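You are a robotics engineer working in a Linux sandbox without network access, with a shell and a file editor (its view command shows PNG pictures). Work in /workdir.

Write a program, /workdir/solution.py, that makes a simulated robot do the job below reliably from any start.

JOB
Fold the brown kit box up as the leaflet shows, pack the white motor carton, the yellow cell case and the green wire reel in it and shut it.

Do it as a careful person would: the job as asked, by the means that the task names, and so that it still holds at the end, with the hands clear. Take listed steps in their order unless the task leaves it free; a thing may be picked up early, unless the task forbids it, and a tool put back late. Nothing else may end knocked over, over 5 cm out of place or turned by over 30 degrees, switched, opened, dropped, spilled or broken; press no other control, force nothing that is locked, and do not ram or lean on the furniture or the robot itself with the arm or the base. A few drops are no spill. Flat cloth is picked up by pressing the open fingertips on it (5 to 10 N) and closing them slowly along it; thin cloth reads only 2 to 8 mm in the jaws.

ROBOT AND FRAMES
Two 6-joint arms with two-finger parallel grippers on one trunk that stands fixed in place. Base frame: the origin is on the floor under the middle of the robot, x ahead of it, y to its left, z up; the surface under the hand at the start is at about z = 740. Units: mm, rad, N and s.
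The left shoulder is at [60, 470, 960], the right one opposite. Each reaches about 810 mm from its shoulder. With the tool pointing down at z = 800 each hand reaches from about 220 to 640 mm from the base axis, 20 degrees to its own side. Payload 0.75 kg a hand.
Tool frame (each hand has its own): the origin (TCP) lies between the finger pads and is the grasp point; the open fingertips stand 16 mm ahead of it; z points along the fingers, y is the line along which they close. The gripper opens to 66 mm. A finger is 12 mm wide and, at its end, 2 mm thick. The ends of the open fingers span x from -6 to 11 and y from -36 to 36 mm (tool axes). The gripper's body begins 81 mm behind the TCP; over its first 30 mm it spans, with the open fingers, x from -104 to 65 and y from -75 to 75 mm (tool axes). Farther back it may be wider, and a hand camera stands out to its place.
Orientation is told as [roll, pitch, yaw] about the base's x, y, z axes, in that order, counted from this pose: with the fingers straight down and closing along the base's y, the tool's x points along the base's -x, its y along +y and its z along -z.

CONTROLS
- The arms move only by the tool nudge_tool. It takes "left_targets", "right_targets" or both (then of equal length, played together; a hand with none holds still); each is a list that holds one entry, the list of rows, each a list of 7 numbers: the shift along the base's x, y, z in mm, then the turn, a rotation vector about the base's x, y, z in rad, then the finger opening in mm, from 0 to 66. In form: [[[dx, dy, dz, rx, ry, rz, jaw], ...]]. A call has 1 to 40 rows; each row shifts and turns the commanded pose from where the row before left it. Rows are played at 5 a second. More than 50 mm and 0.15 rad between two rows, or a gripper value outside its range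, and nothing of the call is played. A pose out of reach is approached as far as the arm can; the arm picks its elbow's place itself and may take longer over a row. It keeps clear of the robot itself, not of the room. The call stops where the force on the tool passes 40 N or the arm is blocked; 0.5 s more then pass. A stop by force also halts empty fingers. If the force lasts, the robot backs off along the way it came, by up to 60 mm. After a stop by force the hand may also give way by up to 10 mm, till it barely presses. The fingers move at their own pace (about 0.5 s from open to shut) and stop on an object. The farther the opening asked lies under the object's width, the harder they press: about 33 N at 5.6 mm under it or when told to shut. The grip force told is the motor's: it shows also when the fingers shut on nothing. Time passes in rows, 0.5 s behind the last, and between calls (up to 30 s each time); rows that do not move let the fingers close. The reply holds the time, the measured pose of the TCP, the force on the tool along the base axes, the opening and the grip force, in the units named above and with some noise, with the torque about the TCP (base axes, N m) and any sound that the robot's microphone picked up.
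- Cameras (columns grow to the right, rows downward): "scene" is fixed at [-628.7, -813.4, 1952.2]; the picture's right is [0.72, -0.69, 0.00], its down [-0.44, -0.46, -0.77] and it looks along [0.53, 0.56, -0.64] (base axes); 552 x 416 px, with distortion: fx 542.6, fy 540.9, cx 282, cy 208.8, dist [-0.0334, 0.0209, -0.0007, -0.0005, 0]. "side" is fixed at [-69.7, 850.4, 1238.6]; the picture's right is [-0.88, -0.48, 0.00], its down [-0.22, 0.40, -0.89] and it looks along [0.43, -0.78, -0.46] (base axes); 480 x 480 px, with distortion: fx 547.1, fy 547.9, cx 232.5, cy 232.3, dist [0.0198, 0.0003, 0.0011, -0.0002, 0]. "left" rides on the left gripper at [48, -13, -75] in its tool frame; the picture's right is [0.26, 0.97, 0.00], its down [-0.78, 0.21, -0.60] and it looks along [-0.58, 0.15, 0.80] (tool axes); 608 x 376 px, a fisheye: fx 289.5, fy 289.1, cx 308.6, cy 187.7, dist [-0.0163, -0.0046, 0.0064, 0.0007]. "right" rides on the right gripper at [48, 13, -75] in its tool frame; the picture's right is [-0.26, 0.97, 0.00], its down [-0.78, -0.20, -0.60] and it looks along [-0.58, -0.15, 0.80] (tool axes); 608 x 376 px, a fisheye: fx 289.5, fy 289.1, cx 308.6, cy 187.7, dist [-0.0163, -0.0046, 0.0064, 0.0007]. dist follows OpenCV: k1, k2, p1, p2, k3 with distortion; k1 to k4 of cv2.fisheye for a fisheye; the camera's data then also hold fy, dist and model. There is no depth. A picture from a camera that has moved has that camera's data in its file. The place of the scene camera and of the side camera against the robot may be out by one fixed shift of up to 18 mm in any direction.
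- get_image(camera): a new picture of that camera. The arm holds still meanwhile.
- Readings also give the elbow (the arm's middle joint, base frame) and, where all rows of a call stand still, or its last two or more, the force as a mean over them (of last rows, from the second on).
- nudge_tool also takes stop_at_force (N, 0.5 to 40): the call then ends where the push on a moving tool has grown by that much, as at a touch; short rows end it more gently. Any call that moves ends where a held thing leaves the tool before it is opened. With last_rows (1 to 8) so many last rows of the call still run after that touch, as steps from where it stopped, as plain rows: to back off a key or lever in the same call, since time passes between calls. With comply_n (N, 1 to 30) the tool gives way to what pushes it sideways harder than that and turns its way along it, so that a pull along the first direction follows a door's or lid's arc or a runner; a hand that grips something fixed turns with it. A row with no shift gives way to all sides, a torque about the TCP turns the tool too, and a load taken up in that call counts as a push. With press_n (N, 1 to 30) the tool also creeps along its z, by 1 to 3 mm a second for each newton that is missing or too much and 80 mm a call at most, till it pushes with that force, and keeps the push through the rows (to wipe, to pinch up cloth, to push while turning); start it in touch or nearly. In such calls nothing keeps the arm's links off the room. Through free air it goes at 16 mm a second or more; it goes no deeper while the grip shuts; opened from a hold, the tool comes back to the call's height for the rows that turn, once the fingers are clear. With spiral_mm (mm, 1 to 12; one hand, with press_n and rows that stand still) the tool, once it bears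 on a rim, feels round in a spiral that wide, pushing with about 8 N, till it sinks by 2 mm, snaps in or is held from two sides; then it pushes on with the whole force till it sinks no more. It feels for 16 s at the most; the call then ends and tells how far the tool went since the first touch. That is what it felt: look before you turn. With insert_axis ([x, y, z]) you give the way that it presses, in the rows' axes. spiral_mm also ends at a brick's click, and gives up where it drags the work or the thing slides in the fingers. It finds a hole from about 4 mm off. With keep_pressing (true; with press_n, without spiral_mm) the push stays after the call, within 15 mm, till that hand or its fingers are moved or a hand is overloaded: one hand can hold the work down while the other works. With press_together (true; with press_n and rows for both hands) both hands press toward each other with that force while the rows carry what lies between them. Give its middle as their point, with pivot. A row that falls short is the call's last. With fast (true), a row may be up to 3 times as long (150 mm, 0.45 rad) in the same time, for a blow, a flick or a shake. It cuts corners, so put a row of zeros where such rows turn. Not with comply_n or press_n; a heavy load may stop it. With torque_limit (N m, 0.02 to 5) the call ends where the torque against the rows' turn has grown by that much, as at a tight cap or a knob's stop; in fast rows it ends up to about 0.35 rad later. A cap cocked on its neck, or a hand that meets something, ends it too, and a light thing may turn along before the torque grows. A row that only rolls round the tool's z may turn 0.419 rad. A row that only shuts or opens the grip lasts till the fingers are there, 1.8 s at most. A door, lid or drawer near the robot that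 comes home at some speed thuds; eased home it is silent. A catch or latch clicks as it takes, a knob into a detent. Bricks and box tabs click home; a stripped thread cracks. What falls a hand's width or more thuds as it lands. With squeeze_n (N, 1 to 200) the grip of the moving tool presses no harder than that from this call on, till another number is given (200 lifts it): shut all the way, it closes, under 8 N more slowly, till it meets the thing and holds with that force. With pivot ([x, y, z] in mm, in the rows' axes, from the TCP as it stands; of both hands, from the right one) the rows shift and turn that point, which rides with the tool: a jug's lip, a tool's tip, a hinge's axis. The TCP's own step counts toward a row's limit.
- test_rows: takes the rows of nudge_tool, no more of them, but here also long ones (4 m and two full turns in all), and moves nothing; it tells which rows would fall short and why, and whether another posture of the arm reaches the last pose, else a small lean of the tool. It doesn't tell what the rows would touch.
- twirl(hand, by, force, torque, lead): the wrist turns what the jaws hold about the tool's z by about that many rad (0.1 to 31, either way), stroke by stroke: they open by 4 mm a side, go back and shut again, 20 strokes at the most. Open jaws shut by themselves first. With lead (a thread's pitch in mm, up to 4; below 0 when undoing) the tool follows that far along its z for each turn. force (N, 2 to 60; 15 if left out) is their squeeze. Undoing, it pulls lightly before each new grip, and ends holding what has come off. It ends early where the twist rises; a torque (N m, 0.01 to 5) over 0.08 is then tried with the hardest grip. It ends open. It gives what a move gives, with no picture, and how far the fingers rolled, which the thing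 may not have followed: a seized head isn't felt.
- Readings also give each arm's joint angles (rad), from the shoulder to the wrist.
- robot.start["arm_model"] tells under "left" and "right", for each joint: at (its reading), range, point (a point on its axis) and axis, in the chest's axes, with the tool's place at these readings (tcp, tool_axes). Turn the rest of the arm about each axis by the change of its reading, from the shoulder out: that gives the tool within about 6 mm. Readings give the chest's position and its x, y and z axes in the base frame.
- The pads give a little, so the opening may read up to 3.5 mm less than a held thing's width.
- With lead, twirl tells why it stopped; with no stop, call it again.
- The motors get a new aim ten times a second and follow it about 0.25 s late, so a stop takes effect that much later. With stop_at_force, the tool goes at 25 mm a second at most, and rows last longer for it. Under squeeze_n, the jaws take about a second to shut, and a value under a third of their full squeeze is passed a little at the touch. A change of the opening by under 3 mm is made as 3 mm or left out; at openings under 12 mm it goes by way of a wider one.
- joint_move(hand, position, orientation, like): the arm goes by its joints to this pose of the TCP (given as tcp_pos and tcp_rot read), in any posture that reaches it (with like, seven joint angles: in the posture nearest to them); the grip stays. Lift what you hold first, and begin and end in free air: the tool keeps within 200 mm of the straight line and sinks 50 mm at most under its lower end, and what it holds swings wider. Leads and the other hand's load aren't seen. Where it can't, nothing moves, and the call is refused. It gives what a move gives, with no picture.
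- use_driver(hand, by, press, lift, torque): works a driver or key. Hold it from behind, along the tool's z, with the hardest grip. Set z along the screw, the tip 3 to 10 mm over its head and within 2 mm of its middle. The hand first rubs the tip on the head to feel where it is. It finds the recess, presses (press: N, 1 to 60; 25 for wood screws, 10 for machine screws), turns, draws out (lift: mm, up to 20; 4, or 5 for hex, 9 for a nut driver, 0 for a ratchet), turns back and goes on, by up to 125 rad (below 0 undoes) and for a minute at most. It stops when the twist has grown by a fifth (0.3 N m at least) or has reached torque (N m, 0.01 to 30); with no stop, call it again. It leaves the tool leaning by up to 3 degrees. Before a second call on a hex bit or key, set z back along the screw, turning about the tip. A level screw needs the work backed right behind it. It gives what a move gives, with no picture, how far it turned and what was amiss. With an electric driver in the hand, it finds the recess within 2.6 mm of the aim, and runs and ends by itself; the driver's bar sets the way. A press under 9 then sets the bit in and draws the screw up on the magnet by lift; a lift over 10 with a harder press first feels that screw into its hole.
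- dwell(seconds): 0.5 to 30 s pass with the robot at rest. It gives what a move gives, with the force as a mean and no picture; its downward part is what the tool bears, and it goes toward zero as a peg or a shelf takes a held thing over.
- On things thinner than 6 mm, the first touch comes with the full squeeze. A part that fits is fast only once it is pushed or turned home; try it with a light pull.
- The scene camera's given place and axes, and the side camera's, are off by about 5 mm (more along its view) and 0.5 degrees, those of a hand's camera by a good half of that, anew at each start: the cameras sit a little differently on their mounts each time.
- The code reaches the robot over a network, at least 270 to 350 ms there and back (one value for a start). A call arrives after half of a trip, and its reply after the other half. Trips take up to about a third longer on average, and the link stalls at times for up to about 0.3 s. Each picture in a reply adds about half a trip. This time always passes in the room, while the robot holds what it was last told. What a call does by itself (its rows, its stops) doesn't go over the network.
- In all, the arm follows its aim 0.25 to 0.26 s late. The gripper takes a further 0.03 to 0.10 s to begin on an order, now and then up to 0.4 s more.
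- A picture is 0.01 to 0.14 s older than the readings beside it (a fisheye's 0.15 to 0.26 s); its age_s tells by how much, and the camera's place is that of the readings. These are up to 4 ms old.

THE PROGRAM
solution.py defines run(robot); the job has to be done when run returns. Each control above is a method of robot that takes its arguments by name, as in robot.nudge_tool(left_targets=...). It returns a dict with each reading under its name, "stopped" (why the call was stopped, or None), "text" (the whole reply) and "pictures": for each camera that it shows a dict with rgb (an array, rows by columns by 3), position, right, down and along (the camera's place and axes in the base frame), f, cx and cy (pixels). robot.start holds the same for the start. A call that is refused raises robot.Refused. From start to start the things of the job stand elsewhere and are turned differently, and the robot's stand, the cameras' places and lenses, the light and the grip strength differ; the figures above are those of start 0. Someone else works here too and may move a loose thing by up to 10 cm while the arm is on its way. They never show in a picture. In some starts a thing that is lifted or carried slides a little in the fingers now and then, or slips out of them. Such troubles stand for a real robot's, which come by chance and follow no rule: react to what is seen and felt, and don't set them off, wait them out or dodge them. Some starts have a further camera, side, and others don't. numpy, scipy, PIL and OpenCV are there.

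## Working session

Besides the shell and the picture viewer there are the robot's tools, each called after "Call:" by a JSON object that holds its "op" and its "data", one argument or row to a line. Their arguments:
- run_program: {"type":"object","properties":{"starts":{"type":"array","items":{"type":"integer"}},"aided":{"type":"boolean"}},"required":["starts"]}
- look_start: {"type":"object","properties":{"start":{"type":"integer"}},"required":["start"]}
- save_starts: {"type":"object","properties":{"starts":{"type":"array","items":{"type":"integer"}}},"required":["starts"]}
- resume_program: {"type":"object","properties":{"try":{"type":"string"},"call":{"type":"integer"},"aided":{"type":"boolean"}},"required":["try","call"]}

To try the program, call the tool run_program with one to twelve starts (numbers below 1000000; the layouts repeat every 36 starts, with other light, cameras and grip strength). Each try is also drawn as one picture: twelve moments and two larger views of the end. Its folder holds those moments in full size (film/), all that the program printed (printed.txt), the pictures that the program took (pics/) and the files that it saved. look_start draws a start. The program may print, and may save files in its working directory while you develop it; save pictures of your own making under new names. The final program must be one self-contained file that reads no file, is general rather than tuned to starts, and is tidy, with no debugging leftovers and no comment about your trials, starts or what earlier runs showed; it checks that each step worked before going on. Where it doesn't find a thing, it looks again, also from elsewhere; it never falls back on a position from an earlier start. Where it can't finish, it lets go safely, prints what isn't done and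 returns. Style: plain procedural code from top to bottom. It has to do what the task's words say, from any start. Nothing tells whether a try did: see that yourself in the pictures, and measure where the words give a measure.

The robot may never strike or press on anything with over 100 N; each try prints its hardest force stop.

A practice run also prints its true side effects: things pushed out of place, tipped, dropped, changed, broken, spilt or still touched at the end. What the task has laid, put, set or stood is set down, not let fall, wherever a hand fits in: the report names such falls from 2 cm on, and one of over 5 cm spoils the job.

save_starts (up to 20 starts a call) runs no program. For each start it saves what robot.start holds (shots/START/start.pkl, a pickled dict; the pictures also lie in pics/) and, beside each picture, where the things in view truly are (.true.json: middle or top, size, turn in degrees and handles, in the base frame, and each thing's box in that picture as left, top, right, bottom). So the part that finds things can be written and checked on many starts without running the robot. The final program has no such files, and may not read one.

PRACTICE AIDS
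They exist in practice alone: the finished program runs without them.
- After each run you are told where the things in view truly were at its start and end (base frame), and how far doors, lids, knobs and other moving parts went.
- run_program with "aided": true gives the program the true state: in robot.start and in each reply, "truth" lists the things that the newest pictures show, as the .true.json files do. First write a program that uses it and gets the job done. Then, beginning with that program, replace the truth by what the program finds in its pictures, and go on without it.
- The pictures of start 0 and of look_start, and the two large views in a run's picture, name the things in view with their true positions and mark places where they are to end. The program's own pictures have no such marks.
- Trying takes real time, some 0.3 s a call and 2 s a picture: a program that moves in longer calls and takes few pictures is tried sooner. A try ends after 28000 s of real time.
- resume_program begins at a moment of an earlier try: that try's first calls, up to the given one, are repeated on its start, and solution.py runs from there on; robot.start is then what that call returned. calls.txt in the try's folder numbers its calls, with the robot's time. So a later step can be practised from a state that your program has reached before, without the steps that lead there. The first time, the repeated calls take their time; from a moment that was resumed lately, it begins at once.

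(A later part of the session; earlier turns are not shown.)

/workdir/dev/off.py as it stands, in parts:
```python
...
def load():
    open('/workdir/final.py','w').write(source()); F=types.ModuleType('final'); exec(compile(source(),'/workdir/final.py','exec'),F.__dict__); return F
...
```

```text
truly, at the end (base frame, mm): brown kit box middle [466.0, 13.0, 741.0], turned 93.0 degrees; white motor carton middle [483.0, 46.0, 758.0], turned -176.0 degrees; brown kit box inside top [465.0, 12.0, 743.0], turned 93.0 degrees; yellow cell case middle [483.0, -20.0, 754.0], turned 3.0 degrees; green wire reel middle [412.0, 11.0, 757.0], turned -76.0 degrees; brown kit box left lid wing middle [469.0, -70.0, 769.0], turned to 88.1 degrees (shut 90.0, open 0.0); brown kit box left side middle [471.0, -73.0, 766.0], turned to 91.3 degrees (shut 90.0, open 0.0); brown kit box right lid wing middle [459.0, 95.0, 769.0], turned to 88.0 degrees (shut 90.0, open 0.0); brown kit box right side middle [461.0, 99.0, 766.0], turned to 90.6 degrees (shut 90.0, open 0.0); brown kit box left back ear middle [381.0, -51.0, 765.0], turned to 89.6 degrees (shut 90.0, open 0.0); brown kit box right back ear middle [375.0, 66.0, 766.0], turned to 89.6 degrees (shut 90.0, open 0.0); brown kit box lid middle [461.0, 12.0, 788.0], turned to 91.8 degrees (shut 90.0, open 0.0); brown kit box right front ear middle [551.0, 75.0, 766.0], turned to 89.6 degrees (shut 90.0, open 0.0); brown kit box left front ear middle [558.0, -39.0, 765.0], turned to 89.6 degrees (shut 90.0, open 0.0); brown kit box back wall middle [375.0, 7.0, 766.0], turned to 89.9 degrees (shut 90.0, open 0.0); brown kit box wall top middle [555.0, 18.0, 791.0], turned to 85.4 degrees (shut 90.0, open 0.0)
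truly, parts that move: brown kit box right back ear turns from 90 (shut) to 0 (open) degrees: 0 at the start, -75.8 to 154.6 on the way, 89.6 at the end; brown kit box back wall turns from 90 (shut) to 0 (open) degrees: -0 at the start, -2.4 to 90.5 on the way, 89.9 at the end; brown kit box right side turns from 90 (shut) to 0 (open) degrees: 0 at the start, 0 to 160.1 on the way, 90.6 at the end; brown kit box right lid wing turns from 90 (shut) to 0 (open) degrees: 0 at the start, 0 to 132.2 on the way, 88 at the end; brown kit box right front ear turns from 90 (shut) to 0 (open) degrees: -0 at the start, -75.8 to 154 on the way, 89.6 at the end; brown kit box lid turns from 90 (shut) to 0 (open) degrees: 0 at the start, -1.1 to 91.9 on the way, 91.8 at the end; brown kit box left back ear turns from 90 (shut) to 0 (open) degrees: 0 at the start, -75.6 to 154.5 on the way, 89.6 at the end; brown kit box left side turns from 90 (shut) to 0 (open) degrees: 0 at the start, 0 to 160.1 on the way, 91.3 at the end
folding the wing+ panel: the wing+ panel slipped from the fingers
The box is folded, packed and shut.

start 14: the program ran to its end; ended at 1212 s after 425 calls; force stops 1, the hardest at 40 N; side effects: none; picture: runs/099_start14/film.png
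truly, at the start (base frame, mm): brown kit box middle [398.0, -18.0, 741.0], turned 173.0 degrees; white motor carton middle [512.0, 276.0, 755.0], turned -154.0 degrees; brown kit box inside top [398.0, -20.0, 743.0], turned 173.0 degrees; yellow cell case middle [334.0, -409.0, 751.0], turned -22.0 degrees; green wire reel middle [361.0, 366.0, 754.0], turned 20.0 degrees; brown kit box back wall middle [385.0, -133.0, 741.0], turned to -0.0 degrees (shut 90.0, open 0.0); brown kit box right back ear middle [274.0, -120.0, 741.0], turned to 0.0 degrees (shut 90.0, open 0.0); brown kit box right front ear middle [301.0, 111.0, 741.0], turned to -0.0 degrees (shut 90.0, open 0.0); brown kit box inner wall middle [418.0, 153.0, 741.0], turned to 0.0 degrees (shut 90.0, open 0.0); brown kit box wall top middle [415.0, 125.0, 741.0], turned to -0.0 degrees (shut 90.0, open 0.0); brown kit box front wall middle [411.0, 98.0, 741.0], turned to -0.0 degrees (shut 90.0, open 0.0); brown kit box lid middle [372.0, -244.0, 741.0], turned to 0.0 degrees (shut 90.0, open 0.0); brown kit box right lid wing middle [271.0, -235.0, 741.0], turned to 0.0 degrees (shut 90.0, open 0.0); brown kit box right side middle [288.0, -5.0, 741.0], turned to 0.0 degrees (shut 90.0, open 0.0); brown kit box left back ear middle [495.0, -146.0, 741.0], turned to 0.0 degrees (shut 90.0, open 0.0); brown kit box left lid wing middle [472.0, -259.0, 741.0], turned to 0.0 degrees (shut 90.0, open 0.0)
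truly, at the end (base frame, mm): brown kit box middle [470.0, 6.0, 741.0], turned 92.0 degrees; white motor carton middle [485.0, 37.0, 758.0], turned 2.0 degrees; brown kit box inside top [469.0, 6.0, 743.0], turned 92.0 degrees; yellow cell case middle [485.0, -27.0, 754.0], turned -178.0 degrees; green wire reel middle [416.0, 5.0, 757.0], turned 37.0 degrees; brown kit box left lid wing middle [470.0, -76.0, 769.0], turned to 88.0 degrees (shut 90.0, open 0.0); brown kit box left side middle [473.0, -80.0, 766.0], turned to 90.9 degrees (shut 90.0, open 0.0); brown kit box right lid wing middle [465.0, 89.0, 769.0], turned to 88.0 degrees (shut 90.0, open 0.0); brown kit box right side middle [468.0, 93.0, 766.0], turned to 90.7 degrees (shut 90.0, open 0.0); brown kit box left back ear middle [384.0, -55.0, 766.0], turned to 89.6 degrees (shut 90.0, open 0.0); brown kit box right back ear middle [380.0, 62.0, 766.0], turned to 89.6 degrees (shut 90.0, open 0.0); brown kit box lid middle [465.0, 6.0, 788.0], turned to 92.0 degrees (shut 90.0, open 0.0); brown kit box right front ear middle [557.0, 66.0, 766.0], turned to 89.6 degrees (shut 90.0, open 0.0); box leaflet middle [707.0, -140.0, 873.0], turned -93.0 degrees; brown kit box left front ear middle [561.0, -48.0, 766.0], turned to 89.6 degrees (shut 90.0, open 0.0); brown kit box back wall middle [379.0, 3.0, 766.0], turned to 89.5 degrees (shut 90.0, open 0.0)
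truly, parts that move: brown kit box back wall turns from 90 (shut) to 0 (open) degrees: -0 at the start, -1.6 to 90.5 on the way, 89.5 at the end; brown kit box right back ear turns from 90 (shut) to 0 (open) degrees: 0 at the start, -73.3 to 154.2 on the way, 89.6 at the end; brown kit box right front ear turns from 90 (shut) to 0 (open) degrees: -0 at the start, -73.3 to 155 on the way, 89.6 at the end; brown kit box inner wall turns from 90 (shut) to 0 (open) degrees: 0 at the start, 0 to 140.4 on the way, 91.8 at the end; brown kit box wall top turns from 90 (shut) to 0 (open) degrees: -0 at the start, -0.1 to 89.7 on the way, 87.3 at the end; brown kit box front wall turns from 90 (shut) to 0 (open) degrees: -0 at the start, -5.4 to 90.6 on the way, 89.4 at the end; brown kit box lid turns from 90 (shut) to 0 (open) degrees: 0 at the start, -1 to 92.1 on the way, 92 at the end; brown kit box right lid wing turns from 90 (shut) to 0 (open) degrees: 0 at the start, 0 to 129.3 on the way, 88 at the end
folding the side+ panel: stopped in row 16 (left hand): the force on the tool passed its limit at 40 N (the readings are from after the stop); the commanded pose is now the measured one
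folding the side+ panel: the side+ panel slipped from the fingers
The box is folded, packed and shut.

start 15: the program ran to its end; ended at 1088 s after 380 calls; force stops 0; side effects: none; picture: runs/099_start15/film.png
truly, at the start (base frame, mm): brown kit box middle [447.0, 88.0, 741.0], turned 151.0 degrees; white motor carton middle [394.0, 409.0, 755.0], turned 170.0 degrees; brown kit box inside top [446.0, 86.0, 743.0], turned 151.0 degrees; yellow cell case middle [354.0, -367.0, 751.0], turned -137.0 degrees; green wire reel middle [368.0, 298.0, 754.0], turned -73.0 degrees; brown kit box back wall middle [390.0, -14.0, 741.0], turned to -0.0 degrees (shut 90.0, open 0.0); brown kit box lid middle [336.0, -111.0, 741.0], turned to 0.0 degrees (shut 90.0, open 0.0); brown kit box right back ear middle [293.0, 41.0, 741.0], turned to 0.0 degrees (shut 90.0, open 0.0); brown kit box right lid wing middle [246.0, -64.0, 741.0], turned to 0.0 degrees (shut 90.0, open 0.0); brown kit box left back ear middle [487.0, -68.0, 741.0], turned to 0.0 degrees (shut 90.0, open 0.0); brown kit box left lid wing middle [422.0, -163.0, 741.0], turned to 0.0 degrees (shut 90.0, open 0.0); brown kit box right front ear middle [407.0, 244.0, 741.0], turned to -0.0 degrees (shut 90.0, open 0.0); brown kit box lid flap middle [284.0, -204.0, 741.0], turned to 0.0 degrees (shut 90.0, open 0.0); brown kit box right side middle [349.0, 142.0, 741.0], turned to 0.0 degrees (shut 90.0, open 0.0); brown kit box inner wall middle [530.0, 237.0, 741.0], turned to 0.0 degrees (shut 90.0, open 0.0); brown kit box left side middle [544.0, 33.0, 741.0], turned to 0.0 degrees (shut 90.0, open 0.0)
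truly, at the end (base frame, mm): brown kit box middle [470.0, 7.0, 741.0], turned 93.0 degrees; white motor carton middle [488.0, 40.0, 758.0], turned -177.0 degrees; brown kit box inside top [468.0, 7.0, 743.0], turned 93.0 degrees; yellow cell case middle [487.0, -25.0, 754.0], turned 3.0 degrees; green wire reel middle [415.0, 6.0, 757.0], turned -25.0 degrees; brown kit box left lid wing middle [472.0, -76.0, 769.0], turned to 88.1 degrees (shut 90.0, open 0.0); brown kit box left side middle [475.0, -79.0, 766.0], turned to 91.1 degrees (shut 90.0, open 0.0); brown kit box right lid wing middle [462.0, 89.0, 769.0], turned to 88.0 degrees (shut 90.0, open 0.0); brown kit box right side middle [465.0, 93.0, 766.0], turned to 90.6 degrees (shut 90.0, open 0.0); brown kit box left back ear middle [385.0, -56.0, 765.0], turned to 89.6 degrees (shut 90.0, open 0.0); brown kit box right back ear middle [378.0, 61.0, 766.0], turned to 89.6 degrees (shut 90.0, open 0.0); brown kit box right front ear middle [555.0, 69.0, 766.0], turned to 89.6 degrees (shut 90.0, open 0.0); brown kit box lid middle [464.0, 7.0, 788.0], turned to 92.2 degrees (shut 90.0, open 0.0); brown kit box left front ear middle [561.0, -45.0, 765.0], turned to 89.6 degrees (shut 90.0, open 0.0); brown kit box back wall middle [378.0, 2.0, 766.0], turned to 89.4 degrees (shut 90.0, open 0.0); brown kit box wall top middle [558.0, 12.0, 791.0], turned to 85.6 degrees (shut 90.0, open 0.0)
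truly, parts that move: brown kit box back wall turns from 90 (shut) to 0 (open) degrees: -0 at the start, -2.2 to 90.5 on the way, 89.4 at the end; brown kit box lid turns from 90 (shut) to 0 (open) degrees: 0 at the start, -1.1 to 92.2 on the way, 92.2 at the end; brown kit box right back ear turns from 90 (shut) to 0 (open) degrees: 0 at the start, -74.1 to 154.8 on the way, 89.6 at the end; brown kit box right lid wing turns from 90 (shut) to 0 (open) degrees: 0 at the start, 0 to 130.4 on the way, 88 at the end; brown kit box left back ear turns from 90 (shut) to 0 (open) degrees: 0 at the start, -73.1 to 154.9 on the way, 89.6 at the end; brown kit box left lid wing turns from 90 (shut) to 0 (open) degrees: 0 at the start, 0 to 131.7 on the way, 88.1 at the end; brown kit box right front ear turns from 90 (shut) to 0 (open) degrees: -0 at the start, -74.1 to 154.7 on the way, 89.6 at the end; brown kit box lid flap turns from 90 (shut) to 0 (open) degrees: 0 at the start, 0 to 168.1 on the way, 96.3 at the end
The box is folded, packed and shut.

start 16: the program ran to its end; ended at 958 s after 336 calls; force stops 0; side effects: none; picture: runs/099_start16/film.png
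truly, at the start (base frame, mm): brown kit box middle [477.0, 26.0, 741.0], turned -178.0 degrees; white motor carton middle [307.0, 267.0, 755.0], turned 98.0 degrees; brown kit box inside top [477.0, 25.0, 743.0], turned -178.0 degrees; yellow cell case middle [329.0, -467.0, 751.0], turned 97.0 degrees; green wire reel middle [425.0, 259.0, 754.0], turned 21.0 degrees; brown kit box right back ear middle [369.0, -92.0, 741.0], turned to 0.0 degrees (shut 90.0, open 0.0); brown kit box right lid wing middle [382.0, -207.0, 741.0], turned to 0.0 degrees (shut 90.0, open 0.0); brown kit box right front ear middle [362.0, 141.0, 741.0], turned to -0.0 degrees (shut 90.0, open 0.0); brown kit box back wall middle [480.0, -90.0, 741.0], turned to -0.0 degrees (shut 90.0, open 0.0); brown kit box right side middle [366.0, 23.0, 741.0], turned to 0.0 degrees (shut 90.0, open 0.0); brown kit box lid middle [483.0, -201.0, 741.0], turned to 0.0 degrees (shut 90.0, open 0.0); brown kit box front wall middle [473.0, 143.0, 741.0], turned to -0.0 degrees (shut 90.0, open 0.0); brown kit box wall top middle [473.0, 171.0, 741.0], turned to -0.0 degrees (shut 90.0, open 0.0); brown kit box inner wall middle [472.0, 198.0, 741.0], turned to 0.0 degrees (shut 90.0, open 0.0); brown kit box lid flap middle [487.0, -307.0, 741.0], turned to 0.0 degrees (shut 90.0, open 0.0); brown kit box left lid wing middle [585.0, -201.0, 741.0], turned to 0.0 degrees (shut 90.0, open 0.0)
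truly, at the end (base frame, mm): brown kit box middle [401.0, 42.0, 741.0], turned -177.0 degrees; white motor carton middle [309.0, 375.0, 755.0], turned 151.0 degrees; brown kit box inside top [401.0, 40.0, 743.0], turned -177.0 degrees; yellow cell case middle [329.0, -467.0, 751.0], turned 97.0 degrees; green wire reel middle [434.0, 375.0, 754.0], turned 51.0 degrees; brown kit box lid flap middle [418.0, -292.0, 742.0], turned to 0.3 degrees (shut 90.0, open 0.0); brown kit box wall top middle [396.0, 130.0, 790.0], turned to 92.5 degrees (shut 90.0, open 0.0); brown kit box lid middle [413.0, -185.0, 742.0], turned to -0.0 degrees (shut 90.0, open 0.0); brown kit box right lid wing middle [312.0, -194.0, 742.0], turned to 0.5 degrees (shut 90.0, open 0.0); brown kit box front wall middle [396.0, 133.0, 766.0], turned to 89.4 degrees (shut 90.0, open 0.0); brown kit box left lid wing middle [514.0, -183.0, 742.0], turned to 0.5 degrees (shut 90.0, open 0.0); brown kit box left front ear middle [453.0, 133.0, 765.0], turned to 89.6 degrees (shut 90.0, open 0.0); brown kit box inner wall middle [396.0, 126.0, 766.0], turned to 86.7 degrees (shut 90.0, open 0.0); brown kit box right front ear middle [339.0, 127.0, 766.0], turned to 89.6 degrees (shut 90.0, open 0.0); brown kit box back wall middle [407.0, -74.0, 742.0], turned to 0.0 degrees (shut 90.0, open 0.0); brown kit box right back ear middle [347.0, -51.0, 766.0], turned to 87.5 degrees (shut 90.0, open 0.0)
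truly, parts that move: brown kit box right back ear turns from 90 (shut) to 0 (open) degrees: 0 at the start, -74.8 to 155.2 on the way, 87.5 at the end; brown kit box right lid wing turns from 90 (shut) to 0 (open) degrees: 0 at the start, 0 to 0.5 on the way, 0.5 at the end; brown kit box right front ear turns from 90 (shut) to 0 (open) degrees: -0 at the start, -74.9 to 155.2 on the way, 89.6 at the end; brown kit box back wall turns from 90 (shut) to 0 (open) degrees: -0 at the start, -2.5 to 1.2 on the way, 0 at the end; brown kit box right side turns from 90 (shut) to 0 (open) degrees: 0 at the start, 0 to 159.9 on the way, 90.6 at the end; brown kit box lid turns from 90 (shut) to 0 (open) degrees: 0 at the start, -0.2 to 2 on the way, -0 at the end; brown kit box front wall turns from 90 (shut) to 0 (open) degrees: -0 at the start, -5.5 to 90.7 on the way, 89.4 at the end; brown kit box wall top turns from 90 (shut) to 0 (open) degrees: -0 at the start, -0.1 to 93.4 on the way, 92.5 at the end
pressing the tabs home: a pose was out of reach
rolling the front wall: a pose was out of reach
pressing the tabs home: a pose was out of reach
rolling the front wall: a pose was out of reach
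pressing the tabs home: a pose was out of reach
rolling the front wall: a pose was out of reach
pressing the tabs home: a pose was out of reach
rolling the front wall: a pose was out of reach
pressing the tabs home: a pose was out of reach
rolling the front wall: a pose was out of reach
pressing the tabs home: a pose was out of reach
rolling the front wall: a pose was out of reach
Not done: rolling the front wall did not work.

start 17: the program ran to its end; ended at 1058 s after 365 calls; force stops 0; side effects: none; picture: runs/099_start17/film.png
truly, at the start (base frame, mm): brown kit box middle [399.0, 87.0, 741.0], turned 161.0 degrees; white motor carton middle [550.0, 373.0, 755.0], turned -135.0 degrees; brown kit box inside top [398.0, 85.0, 743.0], turned 161.0 degrees; yellow cell case middle [480.0, -291.0, 751.0], turned -75.0 degrees; green wire reel middle [351.0, 408.0, 754.0], turned 50.0 degrees; brown kit box back wall middle [361.0, -23.0, 741.0], turned to -0.0 degrees (shut 90.0, open 0.0); brown kit box lid middle [326.0, -128.0, 741.0], turned to 0.0 degrees (shut 90.0, open 0.0); brown kit box left back ear middle [467.0, -58.0, 741.0], turned to 0.0 degrees (shut 90.0, open 0.0); brown kit box right back ear middle [256.0, 13.0, 741.0], turned to 0.0 degrees (shut 90.0, open 0.0); brown kit box left lid wing middle [420.0, -164.0, 741.0], turned to 0.0 degrees (shut 90.0, open 0.0); brown kit box right lid wing middle [229.0, -99.0, 741.0], turned to 0.0 degrees (shut 90.0, open 0.0); brown kit box inner wall middle [454.0, 250.0, 741.0], turned to 0.0 degrees (shut 90.0, open 0.0); brown kit box wall top middle [445.0, 224.0, 741.0], turned to -0.0 degrees (shut 90.0, open 0.0); brown kit box front wall middle [436.0,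 197.0, 741.0], turned to -0.0 degrees (shut 90.0, open 0.0); brown kit box right front ear middle [331.0, 234.0, 741.0], turned to -0.0 degrees (shut 90.0, open 0.0); brown kit box lid flap middle [291.0, -229.0, 741.0], turned to 0.0 degrees (shut 90.0, open 0.0)
truly, at the end (base frame, mm): brown kit box middle [460.0, 9.0, 741.0], turned 90.0 degrees; white motor carton middle [479.0, 42.0, 758.0], turned 0.0 degrees; brown kit box inside top [458.0, 9.0, 743.0], turned 90.0 degrees; yellow cell case middle [478.0, -24.0, 754.0], turned 180.0 degrees; green wire reel middle [407.0, 10.0, 757.0], turned 66.0 degrees; brown kit box right side middle [460.0, 95.0, 766.0], turned to 90.8 degrees (shut 90.0, open 0.0); brown kit box right lid wing middle [458.0, 92.0, 768.0], turned to 88.0 degrees (shut 90.0, open 0.0); brown kit box left side middle [460.0, -77.0, 766.0], turned to 91.3 degrees (shut 90.0, open 0.0); brown kit box left lid wing middle [458.0, -74.0, 768.0], turned to 88.1 degrees (shut 90.0, open 0.0); brown kit box right back ear middle [371.0, 68.0, 766.0], turned to 89.7 degrees (shut 90.0, open 0.0); brown kit box left back ear middle [372.0, -49.0, 765.0], turned to 89.7 degrees (shut 90.0, open 0.0); brown kit box right front ear middle [548.0, 66.0, 766.0], turned to 89.6 degrees (shut 90.0, open 0.0); brown kit box left front ear middle [548.0, -48.0, 765.0], turned to 89.6 degrees (shut 90.0, open 0.0); brown kit box lid middle [455.0, 9.0, 787.0], turned to 91.8 degrees (shut 90.0, open 0.0); brown kit box back wall middle [368.0, 9.0, 766.0], turned to 90.2 degrees (shut 90.0, open 0.0); brown kit box wall top middle [548.0, 9.0, 791.0], turned to 88.0 degrees (shut 90.0, open 0.0)
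truly, parts that move: brown kit box back wall turns from 90 (shut) to 0 (open) degrees: -0 at the start, -2.1 to 90.5 on the way, 90.2 at the end; brown kit box lid turns from 90 (shut) to 0 (open) degrees: 0 at the start, -1 to 91.9 on the way, 91.8 at the end; brown kit box left back ear turns from 90 (shut) to 0 (open) degrees: 0 at the start, -74.1 to 155.9 on the way, 89.7 at the end; brown kit box right back ear turns from 90 (shut) to 0 (open) degrees: 0 at the start, -74.3 to 154.7 on the way, 89.7 at the end; brown kit box left lid wing turns from 90 (shut) to 0 (open) degrees: 0 at the start, 0 to 130.5 on the way, 88.1 at the end; brown kit box right lid wing turns from 90 (shut) to 0 (open) degrees: 0 at the start, 0 to 133.2 on the way, 88 at the end; brown kit box inner wall turns from 90 (shut) to 0 (open) degrees: 0 at the start, 0 to 139.7 on the way, 91.2 at the end; brown kit box wall top turns from 90 (shut) to 0 (open) degrees: -0 at the start, -0 to 93.2 on the way, 88 at the end
The box is folded, packed and shut.

start 18: the program ran to its end; ended at 1231 s after 418 calls; force stops 1, the hardest at 40 N; side effects: none; picture: runs/099_start18/film.png
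truly, at the start (base frame, mm): brown kit box middle [417.0, 59.0, 741.0], turned 147.0 degrees; white motor carton middle [590.0, 256.0, 755.0], turned 127.0 degrees; brown kit box inside top [416.0, 58.0, 743.0], turned 147.0 degrees; yellow cell case middle [433.0, -475.0, 751.0], turned 100.0 degrees; green wire reel middle [323.0, 306.0, 754.0], turned 72.0 degrees; brown kit box lid middle [292.0, -131.0, 741.0], turned to 0.0 degrees (shut 90.0, open 0.0); brown kit box left lid wing middle [375.0, -189.0, 741.0], turned to 0.0 degrees (shut 90.0, open 0.0); brown kit box back wall middle [353.0, -38.0, 741.0], turned to -0.0 degrees (shut 90.0, open 0.0); brown kit box left back ear middle [446.0, -98.0, 741.0], turned to 0.0 degrees (shut 90.0, open 0.0); brown kit box right side middle [324.0, 120.0, 741.0], turned to 0.0 degrees (shut 90.0, open 0.0); brown kit box right lid wing middle [206.0, -78.0, 741.0], turned to 0.0 degrees (shut 90.0, open 0.0); brown kit box lid flap middle [234.0, -220.0, 741.0], turned to 0.0 degrees (shut 90.0, open 0.0); brown kit box right front ear middle [389.0, 218.0, 741.0], turned to -0.0 degrees (shut 90.0, open 0.0); brown kit box right back ear middle [261.0, 23.0, 741.0], turned to 0.0 degrees (shut 90.0, open 0.0); brown kit box front wall middle [481.0, 156.0, 741.0], turned to -0.0 degrees (shut 90.0, open 0.0); brown kit box left side middle [510.0, -2.0, 741.0], turned to 0.0 degrees (shut 90.0, open 0.0)
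truly, at the end (base frame, mm): brown kit box middle [460.0, 7.0, 741.0], turned 91.0 degrees; white motor carton middle [477.0, 43.0, 758.0], turned -179.0 degrees; brown kit box inside top [459.0, 7.0, 743.0], turned 91.0 degrees; yellow cell case middle [479.0, -25.0, 754.0], turned -178.0 degrees; green wire reel middle [405.0, 7.0, 757.0], turned 89.0 degrees; brown kit box left lid wing middle [460.0, -76.0, 769.0], turned to 88.1 degrees (shut 90.0, open 0.0); brown kit box left side middle [462.0, -79.0, 766.0], turned to 91.3 degrees (shut 90.0, open 0.0); brown kit box right lid wing middle [456.0, 89.0, 769.0], turned to 87.9 degrees (shut 90.0, open 0.0); brown kit box right side middle [458.0, 93.0, 766.0], turned to 90.4 degrees (shut 90.0, open 0.0); brown kit box left back ear middle [373.0, -54.0, 765.0], turned to 89.6 degrees (shut 90.0, open 0.0); brown kit box right back ear middle [370.0, 63.0, 766.0], turned to 89.6 degrees (shut 90.0, open 0.0); brown kit box lid middle [455.0, 7.0, 789.0], turned to 91.7 degrees (shut 90.0, open 0.0); brown kit box left front ear middle [550.0, -48.0, 765.0], turned to 89.6 degrees (shut 90.0, open 0.0); brown kit box right front ear middle [547.0, 66.0, 766.0], turned to 89.6 degrees (shut 90.0, open 0.0); brown kit box back wall middle [369.0, 5.0, 766.0], turned to 89.6 degrees (shut 90.0, open 0.0); brown kit box wall top middle [549.0, 9.0, 791.0], turned to 88.1 degrees (shut 90.0, open 0.0)
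truly, parts that move: brown kit box lid turns from 90 (shut) to 0 (open) degrees: 0 at the start, -1.1 to 91.9 on the way, 91.7 at the end; brown kit box left lid wing turns from 90 (shut) to 0 (open) degrees: 0 at the start, 0 to 134.7 on the way, 88.1 at the end; brown kit box back wall turns from 90 (shut) to 0 (open) degrees: -0 at the start, -1.8 to 90.5 on the way, 89.6 at the end; brown kit box left back ear turns from 90 (shut) to 0 (open) degrees: 0 at the start, -74.1 to 155.1 on the way, 89.6 at the end; brown kit box right side turns from 90 (shut) to 0 (open) degrees: 0 at the start, 0 to 158.5 on the way, 90.4 at the end; brown kit box right lid wing turns from 90 (shut) to 0 (open) degrees: 0 at the start, 0 to 132.6 on the way, 87.9 at the end; brown kit box lid flap turns from 90 (shut) to 0 (open) degrees: 0 at the start, 0 to 169.3 on the way, 97.5 at the end; brown kit box right front ear turns from 90 (shut) to 0 (open) degrees: -0 at the start, -70.6 to 155.2 on the way, 89.6 at the end
folding the side- panel: stopped in row 26 (right hand): the force on the tool passed its limit at 40 N (the readings are from after the stop); the commanded pose is now the measured one
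packing the cell case: the cell case is not in the fingers
The box is folded, packed and shut.

start 19: the program ran to its end; ended at 983 s after 357 calls; force stops 0; side effects: none; picture: runs/099_start19/film.png
truly, at the start (base frame, mm): brown kit box middle [347.0, 132.0, 741.0], turned -177.0 degrees; white motor carton middle [327.0, 372.0, 755.0], turned 163.0 degrees; brown kit box inside top [347.0, 130.0, 743.0], turned -177.0 degrees; yellow cell case middle [319.0, -289.0, 751.0], turned 30.0 degrees; green wire reel middle [347.0, 499.0, 754.0], turned 62.0 degrees; brown kit box right back ear middle [241.0, 11.0, 741.0], turned to 0.0 degrees (shut 90.0, open 0.0); brown kit box back wall middle [352.0, 16.0, 741.0], turned to -0.0 degrees (shut 90.0, open 0.0); brown kit box right lid wing middle [257.0, -103.0, 741.0], turned to 0.0 degrees (shut 90.0, open 0.0); brown kit box lid middle [358.0, -95.0, 741.0], turned to 0.0 degrees (shut 90.0, open 0.0); brown kit box inner wall middle [339.0, 303.0, 741.0], turned to 0.0 degrees (shut 90.0, open 0.0); brown kit box right side middle [236.0, 126.0, 741.0], turned to 0.0 degrees (shut 90.0, open 0.0); brown kit box wall top middle [340.0, 276.0, 741.0], turned to -0.0 degrees (shut 90.0, open 0.0); brown kit box left back ear middle [463.0, 21.0, 741.0], turned to 0.0 degrees (shut 90.0, open 0.0); brown kit box front wall middle [341.0, 248.0, 741.0], turned to -0.0 degrees (shut 90.0, open 0.0); brown kit box left lid wing middle [459.0, -94.0, 741.0], turned to 0.0 degrees (shut 90.0, open 0.0); brown kit box left front ear middle [452.0, 254.0, 741.0], turned to -0.0 degrees (shut 90.0, open 0.0)
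truly, at the end (base frame, mm): brown kit box middle [382.0, 4.0, 742.0], turned -169.0 degrees; white motor carton middle [316.0, 402.0, 755.0], turned 151.0 degrees; brown kit box inside top [382.0, 2.0, 743.0], turned -169.0 degrees; yellow cell case middle [320.0, -384.0, 751.0], turned 29.0 degrees; green wire reel middle [347.0, 499.0, 754.0], turned 62.0 degrees; brown kit box lid middle [424.0, -220.0, 741.0], turned to 0.0 degrees (shut 90.0, open 0.0); brown kit box lid flap middle [443.0, -324.0, 742.0], turned to 0.3 degrees (shut 90.0, open 0.0); brown kit box right lid wing middle [325.0, -241.0, 742.0], turned to 0.7 degrees (shut 90.0, open 0.0); brown kit box left lid wing middle [524.0, -204.0, 742.0], turned to 0.6 degrees (shut 90.0, open 0.0); brown kit box wall top middle [366.0, 91.0, 790.0], turned to 92.2 degrees (shut 90.0, open 0.0); brown kit box right back ear middle [340.0, -95.0, 766.0], turned to 87.5 degrees (shut 90.0, open 0.0); brown kit box back wall middle [403.0, -111.0, 742.0], turned to -0.0 degrees (shut 90.0, open 0.0); brown kit box left back ear middle [456.0, -74.0, 765.0], turned to 86.7 degrees (shut 90.0, open 0.0); brown kit box left front ear middle [422.0, 101.0, 765.0], turned to 89.6 degrees (shut 90.0, open 0.0); brown kit box front wall middle [365.0, 94.0, 766.0], turned to 89.4 degrees (shut 90.0, open 0.0); brown kit box inner wall middle [367.0, 87.0, 766.0], turned to 86.9 degrees (shut 90.0, open 0.0)
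truly, parts that move: brown kit box right back ear turns from 90 (shut) to 0 (open) degrees: 0 at the start, -74.6 to 155.6 on the way, 87.5 at the end; brown kit box back wall turns from 90 (shut) to 0 (open) degrees: -0 at the start, -2.2 to 1.8 on the way, -0 at the end; brown kit box right lid wing turns from 90 (shut) to 0 (open) degrees: 0 at the start, 0 to 0.8 on the way, 0.7 at the end; brown kit box lid turns from 90 (shut) to 0 (open) degrees: 0 at the start, -0.3 to 1.2 on the way, 0 at the end; brown kit box inner wall turns from 90 (shut) to 0 (open) degrees: 0 at the start, 0 to 138.9 on the way, 86.9 at the end; brown kit box right side turns from 90 (shut) to 0 (open) degrees: 0 at the start, 0 to 159.8 on the way, 89.9 at the end; brown kit box wall top turns from 90 (shut) to 0 (open) degrees: -0 at the start, -0 to 94.7 on the way, 92.2 at the end; brown kit box left back ear turns from 90 (shut) to 0 (open) degrees: 0 at the start, -77.5 to 154.2 on the way, 86.7 at the end
pressing the tabs home: a pose was out of reach
rolling the front wall: a pose was out of reach
pressing the tabs home: a pose was out of reach
rolling the front wall: a pose was out of reach
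pressing the tabs home: a pose was out of reach
rolling the front wall: a pose was out of reach
pressing the tabs home: a pose was out of reach
rolling the front wall: a pose was out of reach
pressing the tabs home: a pose was out of reach
rolling the front wall: a pose was out of reach
pressing the tabs home: a pose was out of reach
rolling the front wall: a pose was out of reach
Not done: rolling the front wall did not work.

start 20: the program ran to its end; ended at 452 s after 294 calls; force stops 0; side effects: none; picture: runs/099_start20/film.png
truly, at the start (base frame, mm): brown kit box middle [470.0, 195.0, 741.0], turned 156.0 degrees; white motor carton middle [656.0, 337.0, 755.0], turned 106.0 degrees; brown kit box inside top [469.0, 194.0, 743.0], turned 156.0 degrees; yellow cell case middle [459.0, -307.0, 751.0], turned -147.0 degrees; green wire reel middle [365.0, 370.0, 754.0], turned -65.0 degrees; brown kit box right lid wing middle [283.0, 26.0, 741.0], turned to 0.0 degrees (shut 90.0, open 0.0); brown kit box lid middle [377.0, -12.0, 741.0], turned to 0.0 degrees (shut 90.0, open 0.0); brown kit box lid flap middle [333.0, -109.0, 741.0], turned to 0.0 degrees (shut 90.0, open 0.0); brown kit box right back ear middle [321.0, 135.0, 741.0], turned to 0.0 degrees (shut 90.0, open 0.0); brown kit box back wall middle [422.0, 89.0, 741.0], turned to -0.0 degrees (shut 90.0, open 0.0); brown kit box right front ear middle [417.0, 348.0, 741.0], turned to -0.0 degrees (shut 90.0, open 0.0); brown kit box left lid wing middle [468.0, -57.0, 741.0], turned to 0.0 degrees (shut 90.0, open 0.0); brown kit box right side middle [368.0, 241.0, 741.0], turned to 0.0 degrees (shut 90.0, open 0.0); brown kit box wall top middle [529.0,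 327.0, 741.0], turned to -0.0 degrees (shut 90.0, open 0.0); brown kit box front wall middle [517.0, 301.0, 741.0], turned to -0.0 degrees (shut 90.0, open 0.0); brown kit box inner wall middle [540.0, 352.0, 741.0], turned to 0.0 degrees (shut 90.0, open 0.0)
truly, at the end (base frame, mm): brown kit box middle [470.0, 195.0, 741.0], turned 156.0 degrees; white motor carton middle [595.0, 429.0, 755.0], turned -179.0 degrees; brown kit box inside top [469.0, 194.0, 743.0], turned 156.0 degrees; yellow cell case middle [461.0, -389.0, 751.0], turned 179.0 degrees; green wire reel middle [357.0, 458.0, 754.0], turned -50.0 degrees; brown kit box right front ear middle [417.0, 348.0, 741.0], turned to -0.0 degrees (shut 90.0, open 0.0); brown kit box right side middle [368.0, 241.0, 741.0], turned to 0.0 degrees (shut 90.0, open 0.0); brown kit box front wall middle [517.0, 301.0, 741.0], turned to -0.0 degrees (shut 90.0, open 0.0); brown kit box wall top middle [529.0, 327.0, 741.0], turned to -0.0 degrees (shut 90.0, open 0.0); brown kit box inner wall middle [540.0, 352.0, 741.0], turned to 0.0 degrees (shut 90.0, open 0.0); brown kit box right back ear middle [321.0, 135.0, 741.0], turned to 0.0 degrees (shut 90.0, open 0.0); brown kit box lid flap middle [333.0, -109.0, 741.0], turned to 0.0 degrees (shut 90.0, open 0.0); brown kit box back wall middle [422.0, 89.0, 741.0], turned to -0.0 degrees (shut 90.0, open 0.0); brown kit box left front ear middle [619.0, 257.0, 741.0], turned to -0.0 degrees (shut 90.0, open 0.0); brown kit box left side middle [571.0, 150.0, 741.0], turned to 0.0 degrees (shut 90.0, open 0.0); brown kit box left lid wing middle [468.0, -57.0, 741.0], turned to 0.0 degrees (shut 90.0, open 0.0)
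truly, parts that move: brown kit box right lid wing turns from 90 (shut) to 0 (open) degrees: 0 at the start, 0 to 0 on the way, 0 at the end; brown kit box lid turns from 90 (shut) to 0 (open) degrees: 0 at the start, 0 to 0 on the way, 0 at the end; brown kit box lid flap turns from 90 (shut) to 0 (open) degrees: 0 at the start, 0 to 0 on the way, 0 at the end; brown kit box right back ear turns from 90 (shut) to 0 (open) degrees: 0 at the start, 0 to 0 on the way, 0 at the end; brown kit box back wall turns from 90 (shut) to 0 (open) degrees: -0 at the start, -0 to -0 on the way, -0 at the end; brown kit box right front ear turns from 90 (shut) to 0 (open) degrees: -0 at the start, -0 to -0 on the way, -0 at the end; brown kit box left lid wing turns from 90 (shut) to 0 (open) degrees: 0 at the start, 0 to 0 on the way, 0 at the end; brown kit box right side turns from 90 (shut) to 0 (open) degrees: 0 at the start, 0 to 0 on the way, 0 at the end
to place: the left hand cannot reach the place
sliding the box into place: the left hand cannot reach the place
sliding the box into place: the left hand cannot reach the place
sliding the box into place: the left hand cannot reach the place
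sliding the box into place: the left hand cannot reach the place
folding the side+ panel: sliding the box into place did not work
sliding the box into place: the left hand cannot reach the place
sliding the box into place: the left hand cannot reach the place
sliding the box into place: the left hand cannot reach the place
sliding the box into place: the left hand cannot reach the place
sliding the box into place: the left hand cannot reach the place
sliding the box into place: the left hand cannot reach the place
sliding the box into place: the left hand cannot reach the place
folding the side+ panel: sliding the box into place did not work
sliding the box into place: the left hand cannot reach the place
sliding the box into place: the left hand cannot reach the place
sliding the box into place: the left hand cannot reach the place
sliding the box into place: the left hand cannot reach the place
sliding the box into place: the left hand cannot reach the place
sliding the box into place: the left hand cannot reach the place
sliding the box into place: the left hand cannot reach the place
folding the side+ panel: sliding the box into place did not work
sliding the box into place: the left hand cannot reach the place
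sliding the box into place: the left hand cannot reach the place
sliding the box into place: the left hand cannot reach the place
sliding the box into place: the left hand cannot reach the place
sliding the box into place: the left hand cannot reach the place
sliding the box into place: the left hand cannot reach the place
sliding the box into place: the left hand cannot reach the place
folding the side+ panel: sliding the box into place did not work
sliding the box into place: the left hand cannot reach the place
sliding the box into place: the left hand cannot reach the place
sliding the box into place: the left hand cannot reach the place
sliding the box into place: the left hand cannot reach the place
sliding the box into place: the left hand cannot reach the place
sliding the box into place: the left hand cannot reach the place
sliding the box into place: the left hand cannot reach the place
folding the side+ panel: sliding the box into place did not work
Not done: folding the side+ panel did not work.
```

```bash
cd /workdir; grep "LOOK ('back',)" runs/099_start47/log.txt | grep -o "^[0-9]* .*err[^]]*]\|back=[-0-9/?]* lid=[-0-9/?]*" | head -6 | paste - -; grep -m3 "lower_lid" runs/099_start47/log.txt | cut -c1-330; for s in 16 19; do echo; grep -m2 -B1 "out of reach" runs/099_start$s/log.txt | cut -c1-420; grep -B14 -m1 "out of reach" runs/099_start$s/log.txt | grep "GLANCE\|LOOK" | cut -c1-100; grep  "LOOK ('front" runs/099_start$s/log.txt | cut -c1-100|tail -7; done; echo; grep -m8 "drag_blank\|LOOK" runs/099_start20/log.txt | cut -c1-200
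```

```text
295 LOOK ('back',) [406.9 65.0 181.9] err [2.3 -3.9 -0.2]	back=38/38 lid=16/16
350 LOOK ('back',) [445.7 14.6 91.1] err [1.4 -2.9 -0.2]	back=38/37 lid=15/16
358 LOOK ('back',) [445.7 14.6 91.1] err [1.2 -2.9 -0.3]	back=39/37 lid=14/16
343 go lower_lid:1267 l [132.7 229.1 130.5] d[-1.1 -1.8 38.8] r[-0.4 0.3 -0.5] F[-1 -1 3] g60.0  ["left hand out of reach, approached as far as the arm can: row 18 (row 18: the arm would meet the robot's body; short by 4.0 mm and 0.0 rad)"]
351 go lower_lid:1267 l [133.6 231.7 135.0] d[-0.1 -0.6 44.8] r[-0.7 0.3 -0.4] F[-2 -1 3] g60.0  ["left hand out of reach, approached as far as the arm can: row 18 (row 18: the arm would meet the robot's body; short by 9.0 mm and 0.0 rad)"]
359 go lower_lid:1267 l [135.6 232.0 134.7] d[1.8 -0.9 45.2] r[-0.4 0.3 -0.5] F[-1 -2 4] g60.0  ["left hand out of reach, approached as far as the arm can: row 19 (row 19: the arm would meet the robot's body; short by 20.0 mm and 0.017 rad)"]

193 press_tabs:1003 l [-44.5 -89.8 19.0] d[0.5 -1.7 0.0] r[-0.1 0.1 -0.1] F[2 -3 9] g8.6 | r [67.5 -89.2 54.9] d[2.6 -0.6 0.7] r[-0.6 -0.6 -0.3] F[-1 -3 18] g0.0  
194 press_tabs:1008 l [-42.9 -89.8 14.3] d[2.1 -1.7 -2.7] r[-0.3 -0.2 -0.3] F[2 -1 10] g9.0 | r [67.4 -88.5 53.4] d[2.5 0.2 0.2] r[-0.6 -0.9 -0.9] F[-1 1 22] g0.0  ["right hand out of reach, approached as far as the arm can: row 2 (row 2: the arm would meet the robot's body; short by 7.0 mm and 0.017 rad)"]
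195 press_tabs:1014 l [-42.2 -90.8 11.2] d[2.8 -2.7 -7.8] r[-0.2 -0.8 0.4] F[-1 1 -2] g15.0 | r [67.2 -88.4 53.5] d[2.3 0.2 -25.7] r[-0.6 -0.8 -0.9] F[-0 1 22] g0.0  ["right hand out of reach, approached as far as the arm can: row 1 (row 1: the arm would meet the robot's body; short by 27.0 mm and 0.052 rad)"]
181 GLANCE left moved [1.4 1.1 0.2] err [0.9 0.5 -0.5]
149 LOOK ('front ear-',) [407.7 66.4 182.6] err [0.8 -5.0 -0.6] side+=94/89 fear+=91/88 bear+=-40/-3
203 LOOK ('front',) [400.9 33.0 184.6] err [0.2 -3.5 -0.6] front=54/52 top=41/40 inner=71/76 side+=9
229 LOOK ('front',) [394.4 24.8 186.1] err [-0.0 -3.4 -0.5] front=54/52 top=47/40 inner=66/76 side+=
255 LOOK ('front',) [399.4 36.4 182.9] err [0.0 -3.4 -0.6] front=11/90 top=34/83 inner=58/96 side+=9
282 LOOK ('front',) [399.7 39.4 183.0] err [0.1 -3.7 -0.6] front=11/89 top=15/89 inner=42/90 side+=9
310 LOOK ('front',) [389.1 29.9 186.9] err [0.3 -3.6 -0.6] front=59/89 top=27/92 inner=81/87 side+=9
336 LOOK ('front',) [400.8 41.6 183.0] err [0.3 -3.5 -0.7] front=11/89 top=35/92 inner=57/87 side+=9

208 press_tabs:1008 l [-47.0 -89.6 20.8] d[-2.0 -1.5 3.8] r[-0.1 0.1 0.5] F[-0 -1 12] g8.4 | r [68.1 -88.8 53.5] d[3.2 3.2 0.3] r[0.1 -0.9 -0.7] F[4 12 31] g0.0  
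209 press_tabs:1008 l [-46.7 -89.4 20.7] d[-1.7 -1.3 3.7] r[-0.0 0.1 0.6] F[-1 -0 12] g8.4 | r [68.2 -88.7 53.6] d[3.4 3.2 0.4] r[0.1 -1.0 -0.8] F[1 7 29] g0.0  ["right hand out of reach, approached as far as the arm can: row 2 (row 2: the arm would meet the robot's body; short by 7.0 mm and 0.017 rad)"]
210 press_tabs:1014 l [-40.0 -89.3 12.3] d[5.0 -1.2 -6.7] r[-0.5 -0.5 -0.1] F[-5 4 0] g15.5 | r [68.2 -88.7 53.6] d[3.4 3.2 -25.6] r[0.1 -1.0 -0.8] F[3 9 30] g0.0  ["right hand out of reach, approached as far as the arm can: row 1 (row 1: the arm would meet the robot's body; short by 24.0 mm and 0.035 rad)"]
156 LOOK ('front ear-',) [409.6 74.9 183.4] err [-0.1 -2.4 -0.4] side+=93/90 fear+=90/88 bear+=-40/-
218 LOOK ('front',) [386.3 -8.1 194.6] err [-1.1 -2.2 -0.2] front=51/52 top=60/40 inner=56/78 side+=
246 LOOK ('front',) [385.2 -10.1 191.0] err [-0.8 -2.0 -0.3] front=54/89 top=27/91 inner=84/88 side+
274 LOOK ('front',) [383.0 -0.8 190.7] err [-0.5 -2.1 -0.4] front=54/89 top=34/92 inner=79/87 side+=
302 LOOK ('front',) [382.9 -16.2 191.3] err [-1.0 -1.9 -0.3] front=53/89 top=26/92 inner=88/87 side+
330 LOOK ('front',) [380.9 6.1 190.1] err [-0.9 -2.0 -0.4] front=55/89 top=28/92 inner=81/88 side+=9
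357 LOOK ('front',) [382.1 3.8 190.6] err [-0.7 -2.2 -0.4] front=55/89 top=29/92 inner=83/87 side+=9

56 LOOK () [469.9 195.0 156.0] err [3.6 1.6 0.0] 
67 LOOK () [469.9 195.0 156.0] err [3.8 1.6 0.0] 
78 LOOK () [469.9 195.0 156.0] err [3.7 1.7 0.1] 
81 LOOK () [469.9 195.0 156.0] err [3.7 1.6 0.0] 
84 LOOK () [469.9 195.0 156.0] err [3.7 1.7 0.0] 
87 LOOK () [469.9 195.0 156.0] err [3.7 1.4 0.0] 
90 LOOK () [469.9 195.0 156.0] err [3.5 1.6 0.0] 
93 LOOK () [469.9 195.0 156.0] err [3.6 1.5 0.0] 
```

```bash
cd /workdir; cat dev/dry.py | cut -c1-260 | head -40
```

```text
"""kinematic dry run of the folding and packing steps with a perfect look: python dev/dry.py [dx dy dyaw]"""
import sys,os; sys.path.insert(0,'/workdir/dev')
import numpy as np, off, cam, mock, coll
F=off.load(); os.makedirs('/tmp/mock',exist_ok=True); os.chdir('/tmp/mock')
d=[float(a) for a in sys.argv[1:4]] or [0,0,0]; s=int(sys.argv[4]) if len(sys.argv)>4 else 14
st=cam.start(s); T=cam.truth(s); m=mock.Mock(st,[]); import traceback,builtins
def pr(*a): f=[x for x in traceback.extract_stack() if x.filename.endswith('final.py') and x.name not in('follow','travel','lift')]; builtins.print(f[-1].name,f[-1].lineno,*a[2:])
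mock.print=pr
F.LINK.update(robot=m,reply=st,heard='',pressed=False); F.take_over(1)
def gap(h):
    n=[x.name for x in traceback.extract_stack()]
    if 'start_flap' in n: return 55
    if 'check_hold' in n: return sys._getframe(1).f_locals['width']
    return 3 if 'fold_ear' in n else 9
F.gap=gap
from scipy.spatial import cKDTree
CELLS=np.argwhere(F.PANEL_MAP[::4,::4]<255)*4; CP=F.PANEL_MAP[CELLS[:,0],CELLS[:,1]]; CX=np.c_[CELLS[:,::-1]-400.,np.zeros(len(CELLS))]; fol0=F.follow
def follow(paths,**k):
    n=max(len(p) for p in paths.values()); P={h:(paths[h]+paths[h][-1:]*n)[:n] if h in paths else [(*F.aim(h),F.ARM[h]['jaw'])]*n for h in F.SIDE}
    A,O=F.placed(F.BOX); tree=cKDTree(np.einsum('nij,nj->ni',A[CP],CX)+O[CP]); w=(99,); b=(99,); low=(99,); q2=0
    for i in range(n):
        C={h:coll.parts(h,P[h][i][0]-P[h][i][1]@F.TIP,P[h][i][1],P[h][i][2]) for h in F.SIDE}; w=min(w,coll.handgap(C['left'],C['right']))
        for h in paths:
            for part,v in C[h].items():
                if part[0]!='f': dd,j=tree.query(v); b=min(b,(dd.min(),h,part,list(F.PANELS)[CP[j[dd.argmin()]]])); low=min(low,(v[:,2].min()-740,h,part))
    out=[t%v for t,v,lim in (('aim hands %.0f %s %s',w,20),('box %.0f %s %s %s',b,10),('low %.0f %s %s',low,12)) if v[0]<lim] 
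    if out: pr(0,0,out)
    return fol0(paths,**k)
F.follow=follow; st['left_gripper_force']=st['right_gripper_force']=10; m.start.update(st)
F.take_picture=lambda h:None; F.fit_box=lambda v,b,*a:(b,0,100,100); look0=F.look
def look(*c):
    if F.BOX['front']>40: F.BOX.update(front=90,top=90,inner=90)
    if any(F.lies_at(p,1,1) for p in (F.WORK,F.LID_WORK,F.TRAY)):
        for k,v in zip(('x','y','yaw'),d): F.BOX[k]+=v
    F.travel({h:F.post(h) for h in F.SIDE})
F.look=look; F.find_item=lambda v,n,*a:(F.ITEM[n],2*(F.BOX['back']<80))
b=T['brown kit box']; F.BOX.update(dict.fromkeys(list(F.PANELS)[1:],0.),x=b['centre'][0],y=b['centre'][1],yaw=b['yaw'])
for n,k in {'wire reel':'green wire reel','motor carton':'white motor carton','cell case':'yellow cell case'}.items(): F.ITEM[n]=np.r_[T[k]['centre'][:2],T[k]['yaw']]
F.LINK['seen']=dict(F.BOX); F.look(); F.fold_tray(); F.crease_lid(); F.pack(); F.shut(); print('ok',m.n,'calls',round(m.t))
```

```bash
cd /workdir; cat > /tmp/t3.py <<'E'
import pickle,glob,sys; sys.path.insert(0,'/workdir/dev')
import numpy as np, off
F=off.load(); np.set_printoptions(precision=0,suppress=True,linewidth=200); out={}
for d in sorted(glob.glob('/workdir/runs/09[59]_start*')):
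    rec=pickle.load(open(d+'/rec.pkl','rb')); xs=[x for x in rec if x['kind']=='move' and x['at'].startswith('press_tabs') and len(x['hands'])==2]
    if not xs: continue
    x=min(xs[:5],key=lambda x:x['st']['ARM']['right']['command'][0][2]); A=x['st']['ARM']; out[d[-11:]]={h:A[h]['command'] for h in A}
    print(d[-11:],'oor' if any('out of reach' in x['r']['text'] for x in xs) else '   ',A['left']['command'][0],A['right']['command'][0],A['right']['command'][0]-A['left']['command'][0],A['left']['command'][1][:,2]*100,A['right']['command'][1][:,2]*100, A['left']['command'][1][:,0]*100)
pickle.dump(out,open('/tmp/cmds.pkl','wb'))
E
python /tmp/t3.py; cat dev/coll.py | cut -c1-240
```

```text
/095_start0     [442. 159. 769.] [318. 118. 730.] [-124.  -41.  -39.] [   1.   -3. -100.] [ 40.  26. -88.] [-100.   -6.   -1.]
095_start10     [464. 144. 768.] [330. 116. 736.] [-134.  -28.  -32.] [   7.   -2. -100.] [ 36.  32. -87.] [-100.    4.   -7.]
/095_start3     [468. 153. 769.] [333. 123. 737.] [-135.  -29.  -32.] [   6.   -2. -100.] [ 33.  35. -88.] [-100.   -3.   -6.]
/095_start4     [455. 158. 767.] [319. 115. 730.] [-136.  -43.  -38.] [   2.    1. -100.] [ 34.  33. -88.] [-100.    2.   -2.]
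/095_start6     [467. 147. 768.] [339. 128. 754.] [-128.  -19.  -14.] [   7.   -1. -100.] [ 39.  34. -86.] [-100.   -5.   -7.]
/095_start7     [473. 147. 767.] [342. 116. 732.] [-130.  -31.  -35.] [   9.    2. -100.] [ 36.  30. -88.] [-100.    3.   -9.]
/095_start8     [462. 154. 768.] [333. 113. 732.] [-129.  -42.  -36.] [   2.   -5. -100.] [ 35.  30. -89.] [-100.   -2.   -2.]
099_start13     [467. 155. 768.] [331. 119. 735.] [-135.  -37.  -33.] [   4.    5. -100.] [ 36.  33. -87.] [-100.   -0.   -4.]
099_start14     [472. 149. 767.] [335. 128. 746.] [-137.  -21.  -21.] [   7.   -1. -100.] [ 36.  38. -85.] [-100.   -6.   -7.]
099_start15     [464. 150. 768.] [323. 129. 735.] [-141.  -20.  -33.] [   6.   -1. -100.] [ 39.  35. -85.] [-100.   -5.   -6.]
099_start16 oor [454. 153. 766.] [308. 139. 761.] [-146.  -14.   -5.] [   7.    6. -100.] [ 41.  39. -83.] [-100.    2.   -7.]
099_start17     [462. 147. 767.] [326. 121. 735.] [-136.  -25.  -32.] [   8.   -1. -100.] [ 37.  34. -87.] [-100.   -0.   -8.]
099_start18     [453. 146. 766.] [321. 116. 734.] [-132.  -31.  -32.] [   8.    3. -100.] [ 36.  33. -87.] [-100.    3.   -8.]
099_start19 oor [450. 166. 767.] [310. 138. 747.] [-140.  -28.  -20.] [   6.    5. -100.] [ 37.  37. -85.] [-100.   -1.   -7.]
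099_start47     [453. 152. 766.] [320. 114. 732.] [-133.  -37.  -33.] [ 11.  10. -99.] [ 36.  31. -88.] [-99.  12. -10.]
/099_start5     [450. 150. 767.] [319. 108. 737.] [-132.  -42.  -30.] [   7.    4. -100.] [ 35.  34. -87.] [-100.    0.   -7.]
from boxm import *
def _box(lo,hi,ds=12):
    g=[np.linspace(a,b,max(2,int((b-a)/ds)+2)) for a,b in zip(lo,hi)]; P=np.stack(np.meshgrid(*g,indexing='ij'),-1).reshape(-1,3)
    return P[((P==lo)|(P==hi)).any(1)]
def _finger():
    out=[]
    for z in list(np.arange(16,-20,-3.))+list(np.arange(-20,-80,-6.)):
        x0=np.interp(-z,[-16,55,62,80],[-2,-31,-24,-24]); x1=np.interp(-z,[-16,25,45,58,64,80],[8,19,26,26,18,18]); y0=np.interp(-z,[-16,5,70],[0,0,6]); y1=np.interp(-z,[-16,30,45,80],[2,23,27,28])
        for x in np.linspace(x0,x1,4): out+=[(x,y0,z),(x,y1,z)]
        out+=[(x0,(y0+y1)/2,z),(x1,(y0+y1)/2,z)]
    return np.array(out)
FING=_finger()
BODY={'rail':_box([-42,-77,-108],[-5,77,-74]),'body':_box([-42,-22,-140],[26,22,-81]),'d405':np.r_[_box([-106,-24,-140],[-62,24,-88]),_box([-120,-24,-140],[-100,24,-110])],'wrist':_box([-35,-35,-225],[35,35,-140],20)}
def parts(h,p,R,jaw):
    """p: TCP"""
    d=dict(BODY); d['eye']=_box([24,13*SGN[h]-12,-97],[64,13*SGN[h]+12,-73]); d['f+']=FING+[0,jaw/2,0]; d['f-']=FING*[1,-1,1]-[0,jaw/2,0]
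    return {k:v@R.T+p for k,v in d.items()}
from scipy.spatial import cKDTree
def handgap(a,b):
    A=np.concatenate(list(a.values())); na=np.concatenate([[k]*len(v) for k,v in a.items()]); B=np.concatenate(list(b.values())); nb=np.concatenate([[k]*len(v) for k,v in b.items()])
    d,j=cKDTree(B).query(A); i=d.argmin(); return d[i],na[i],nb[j[i]]
```

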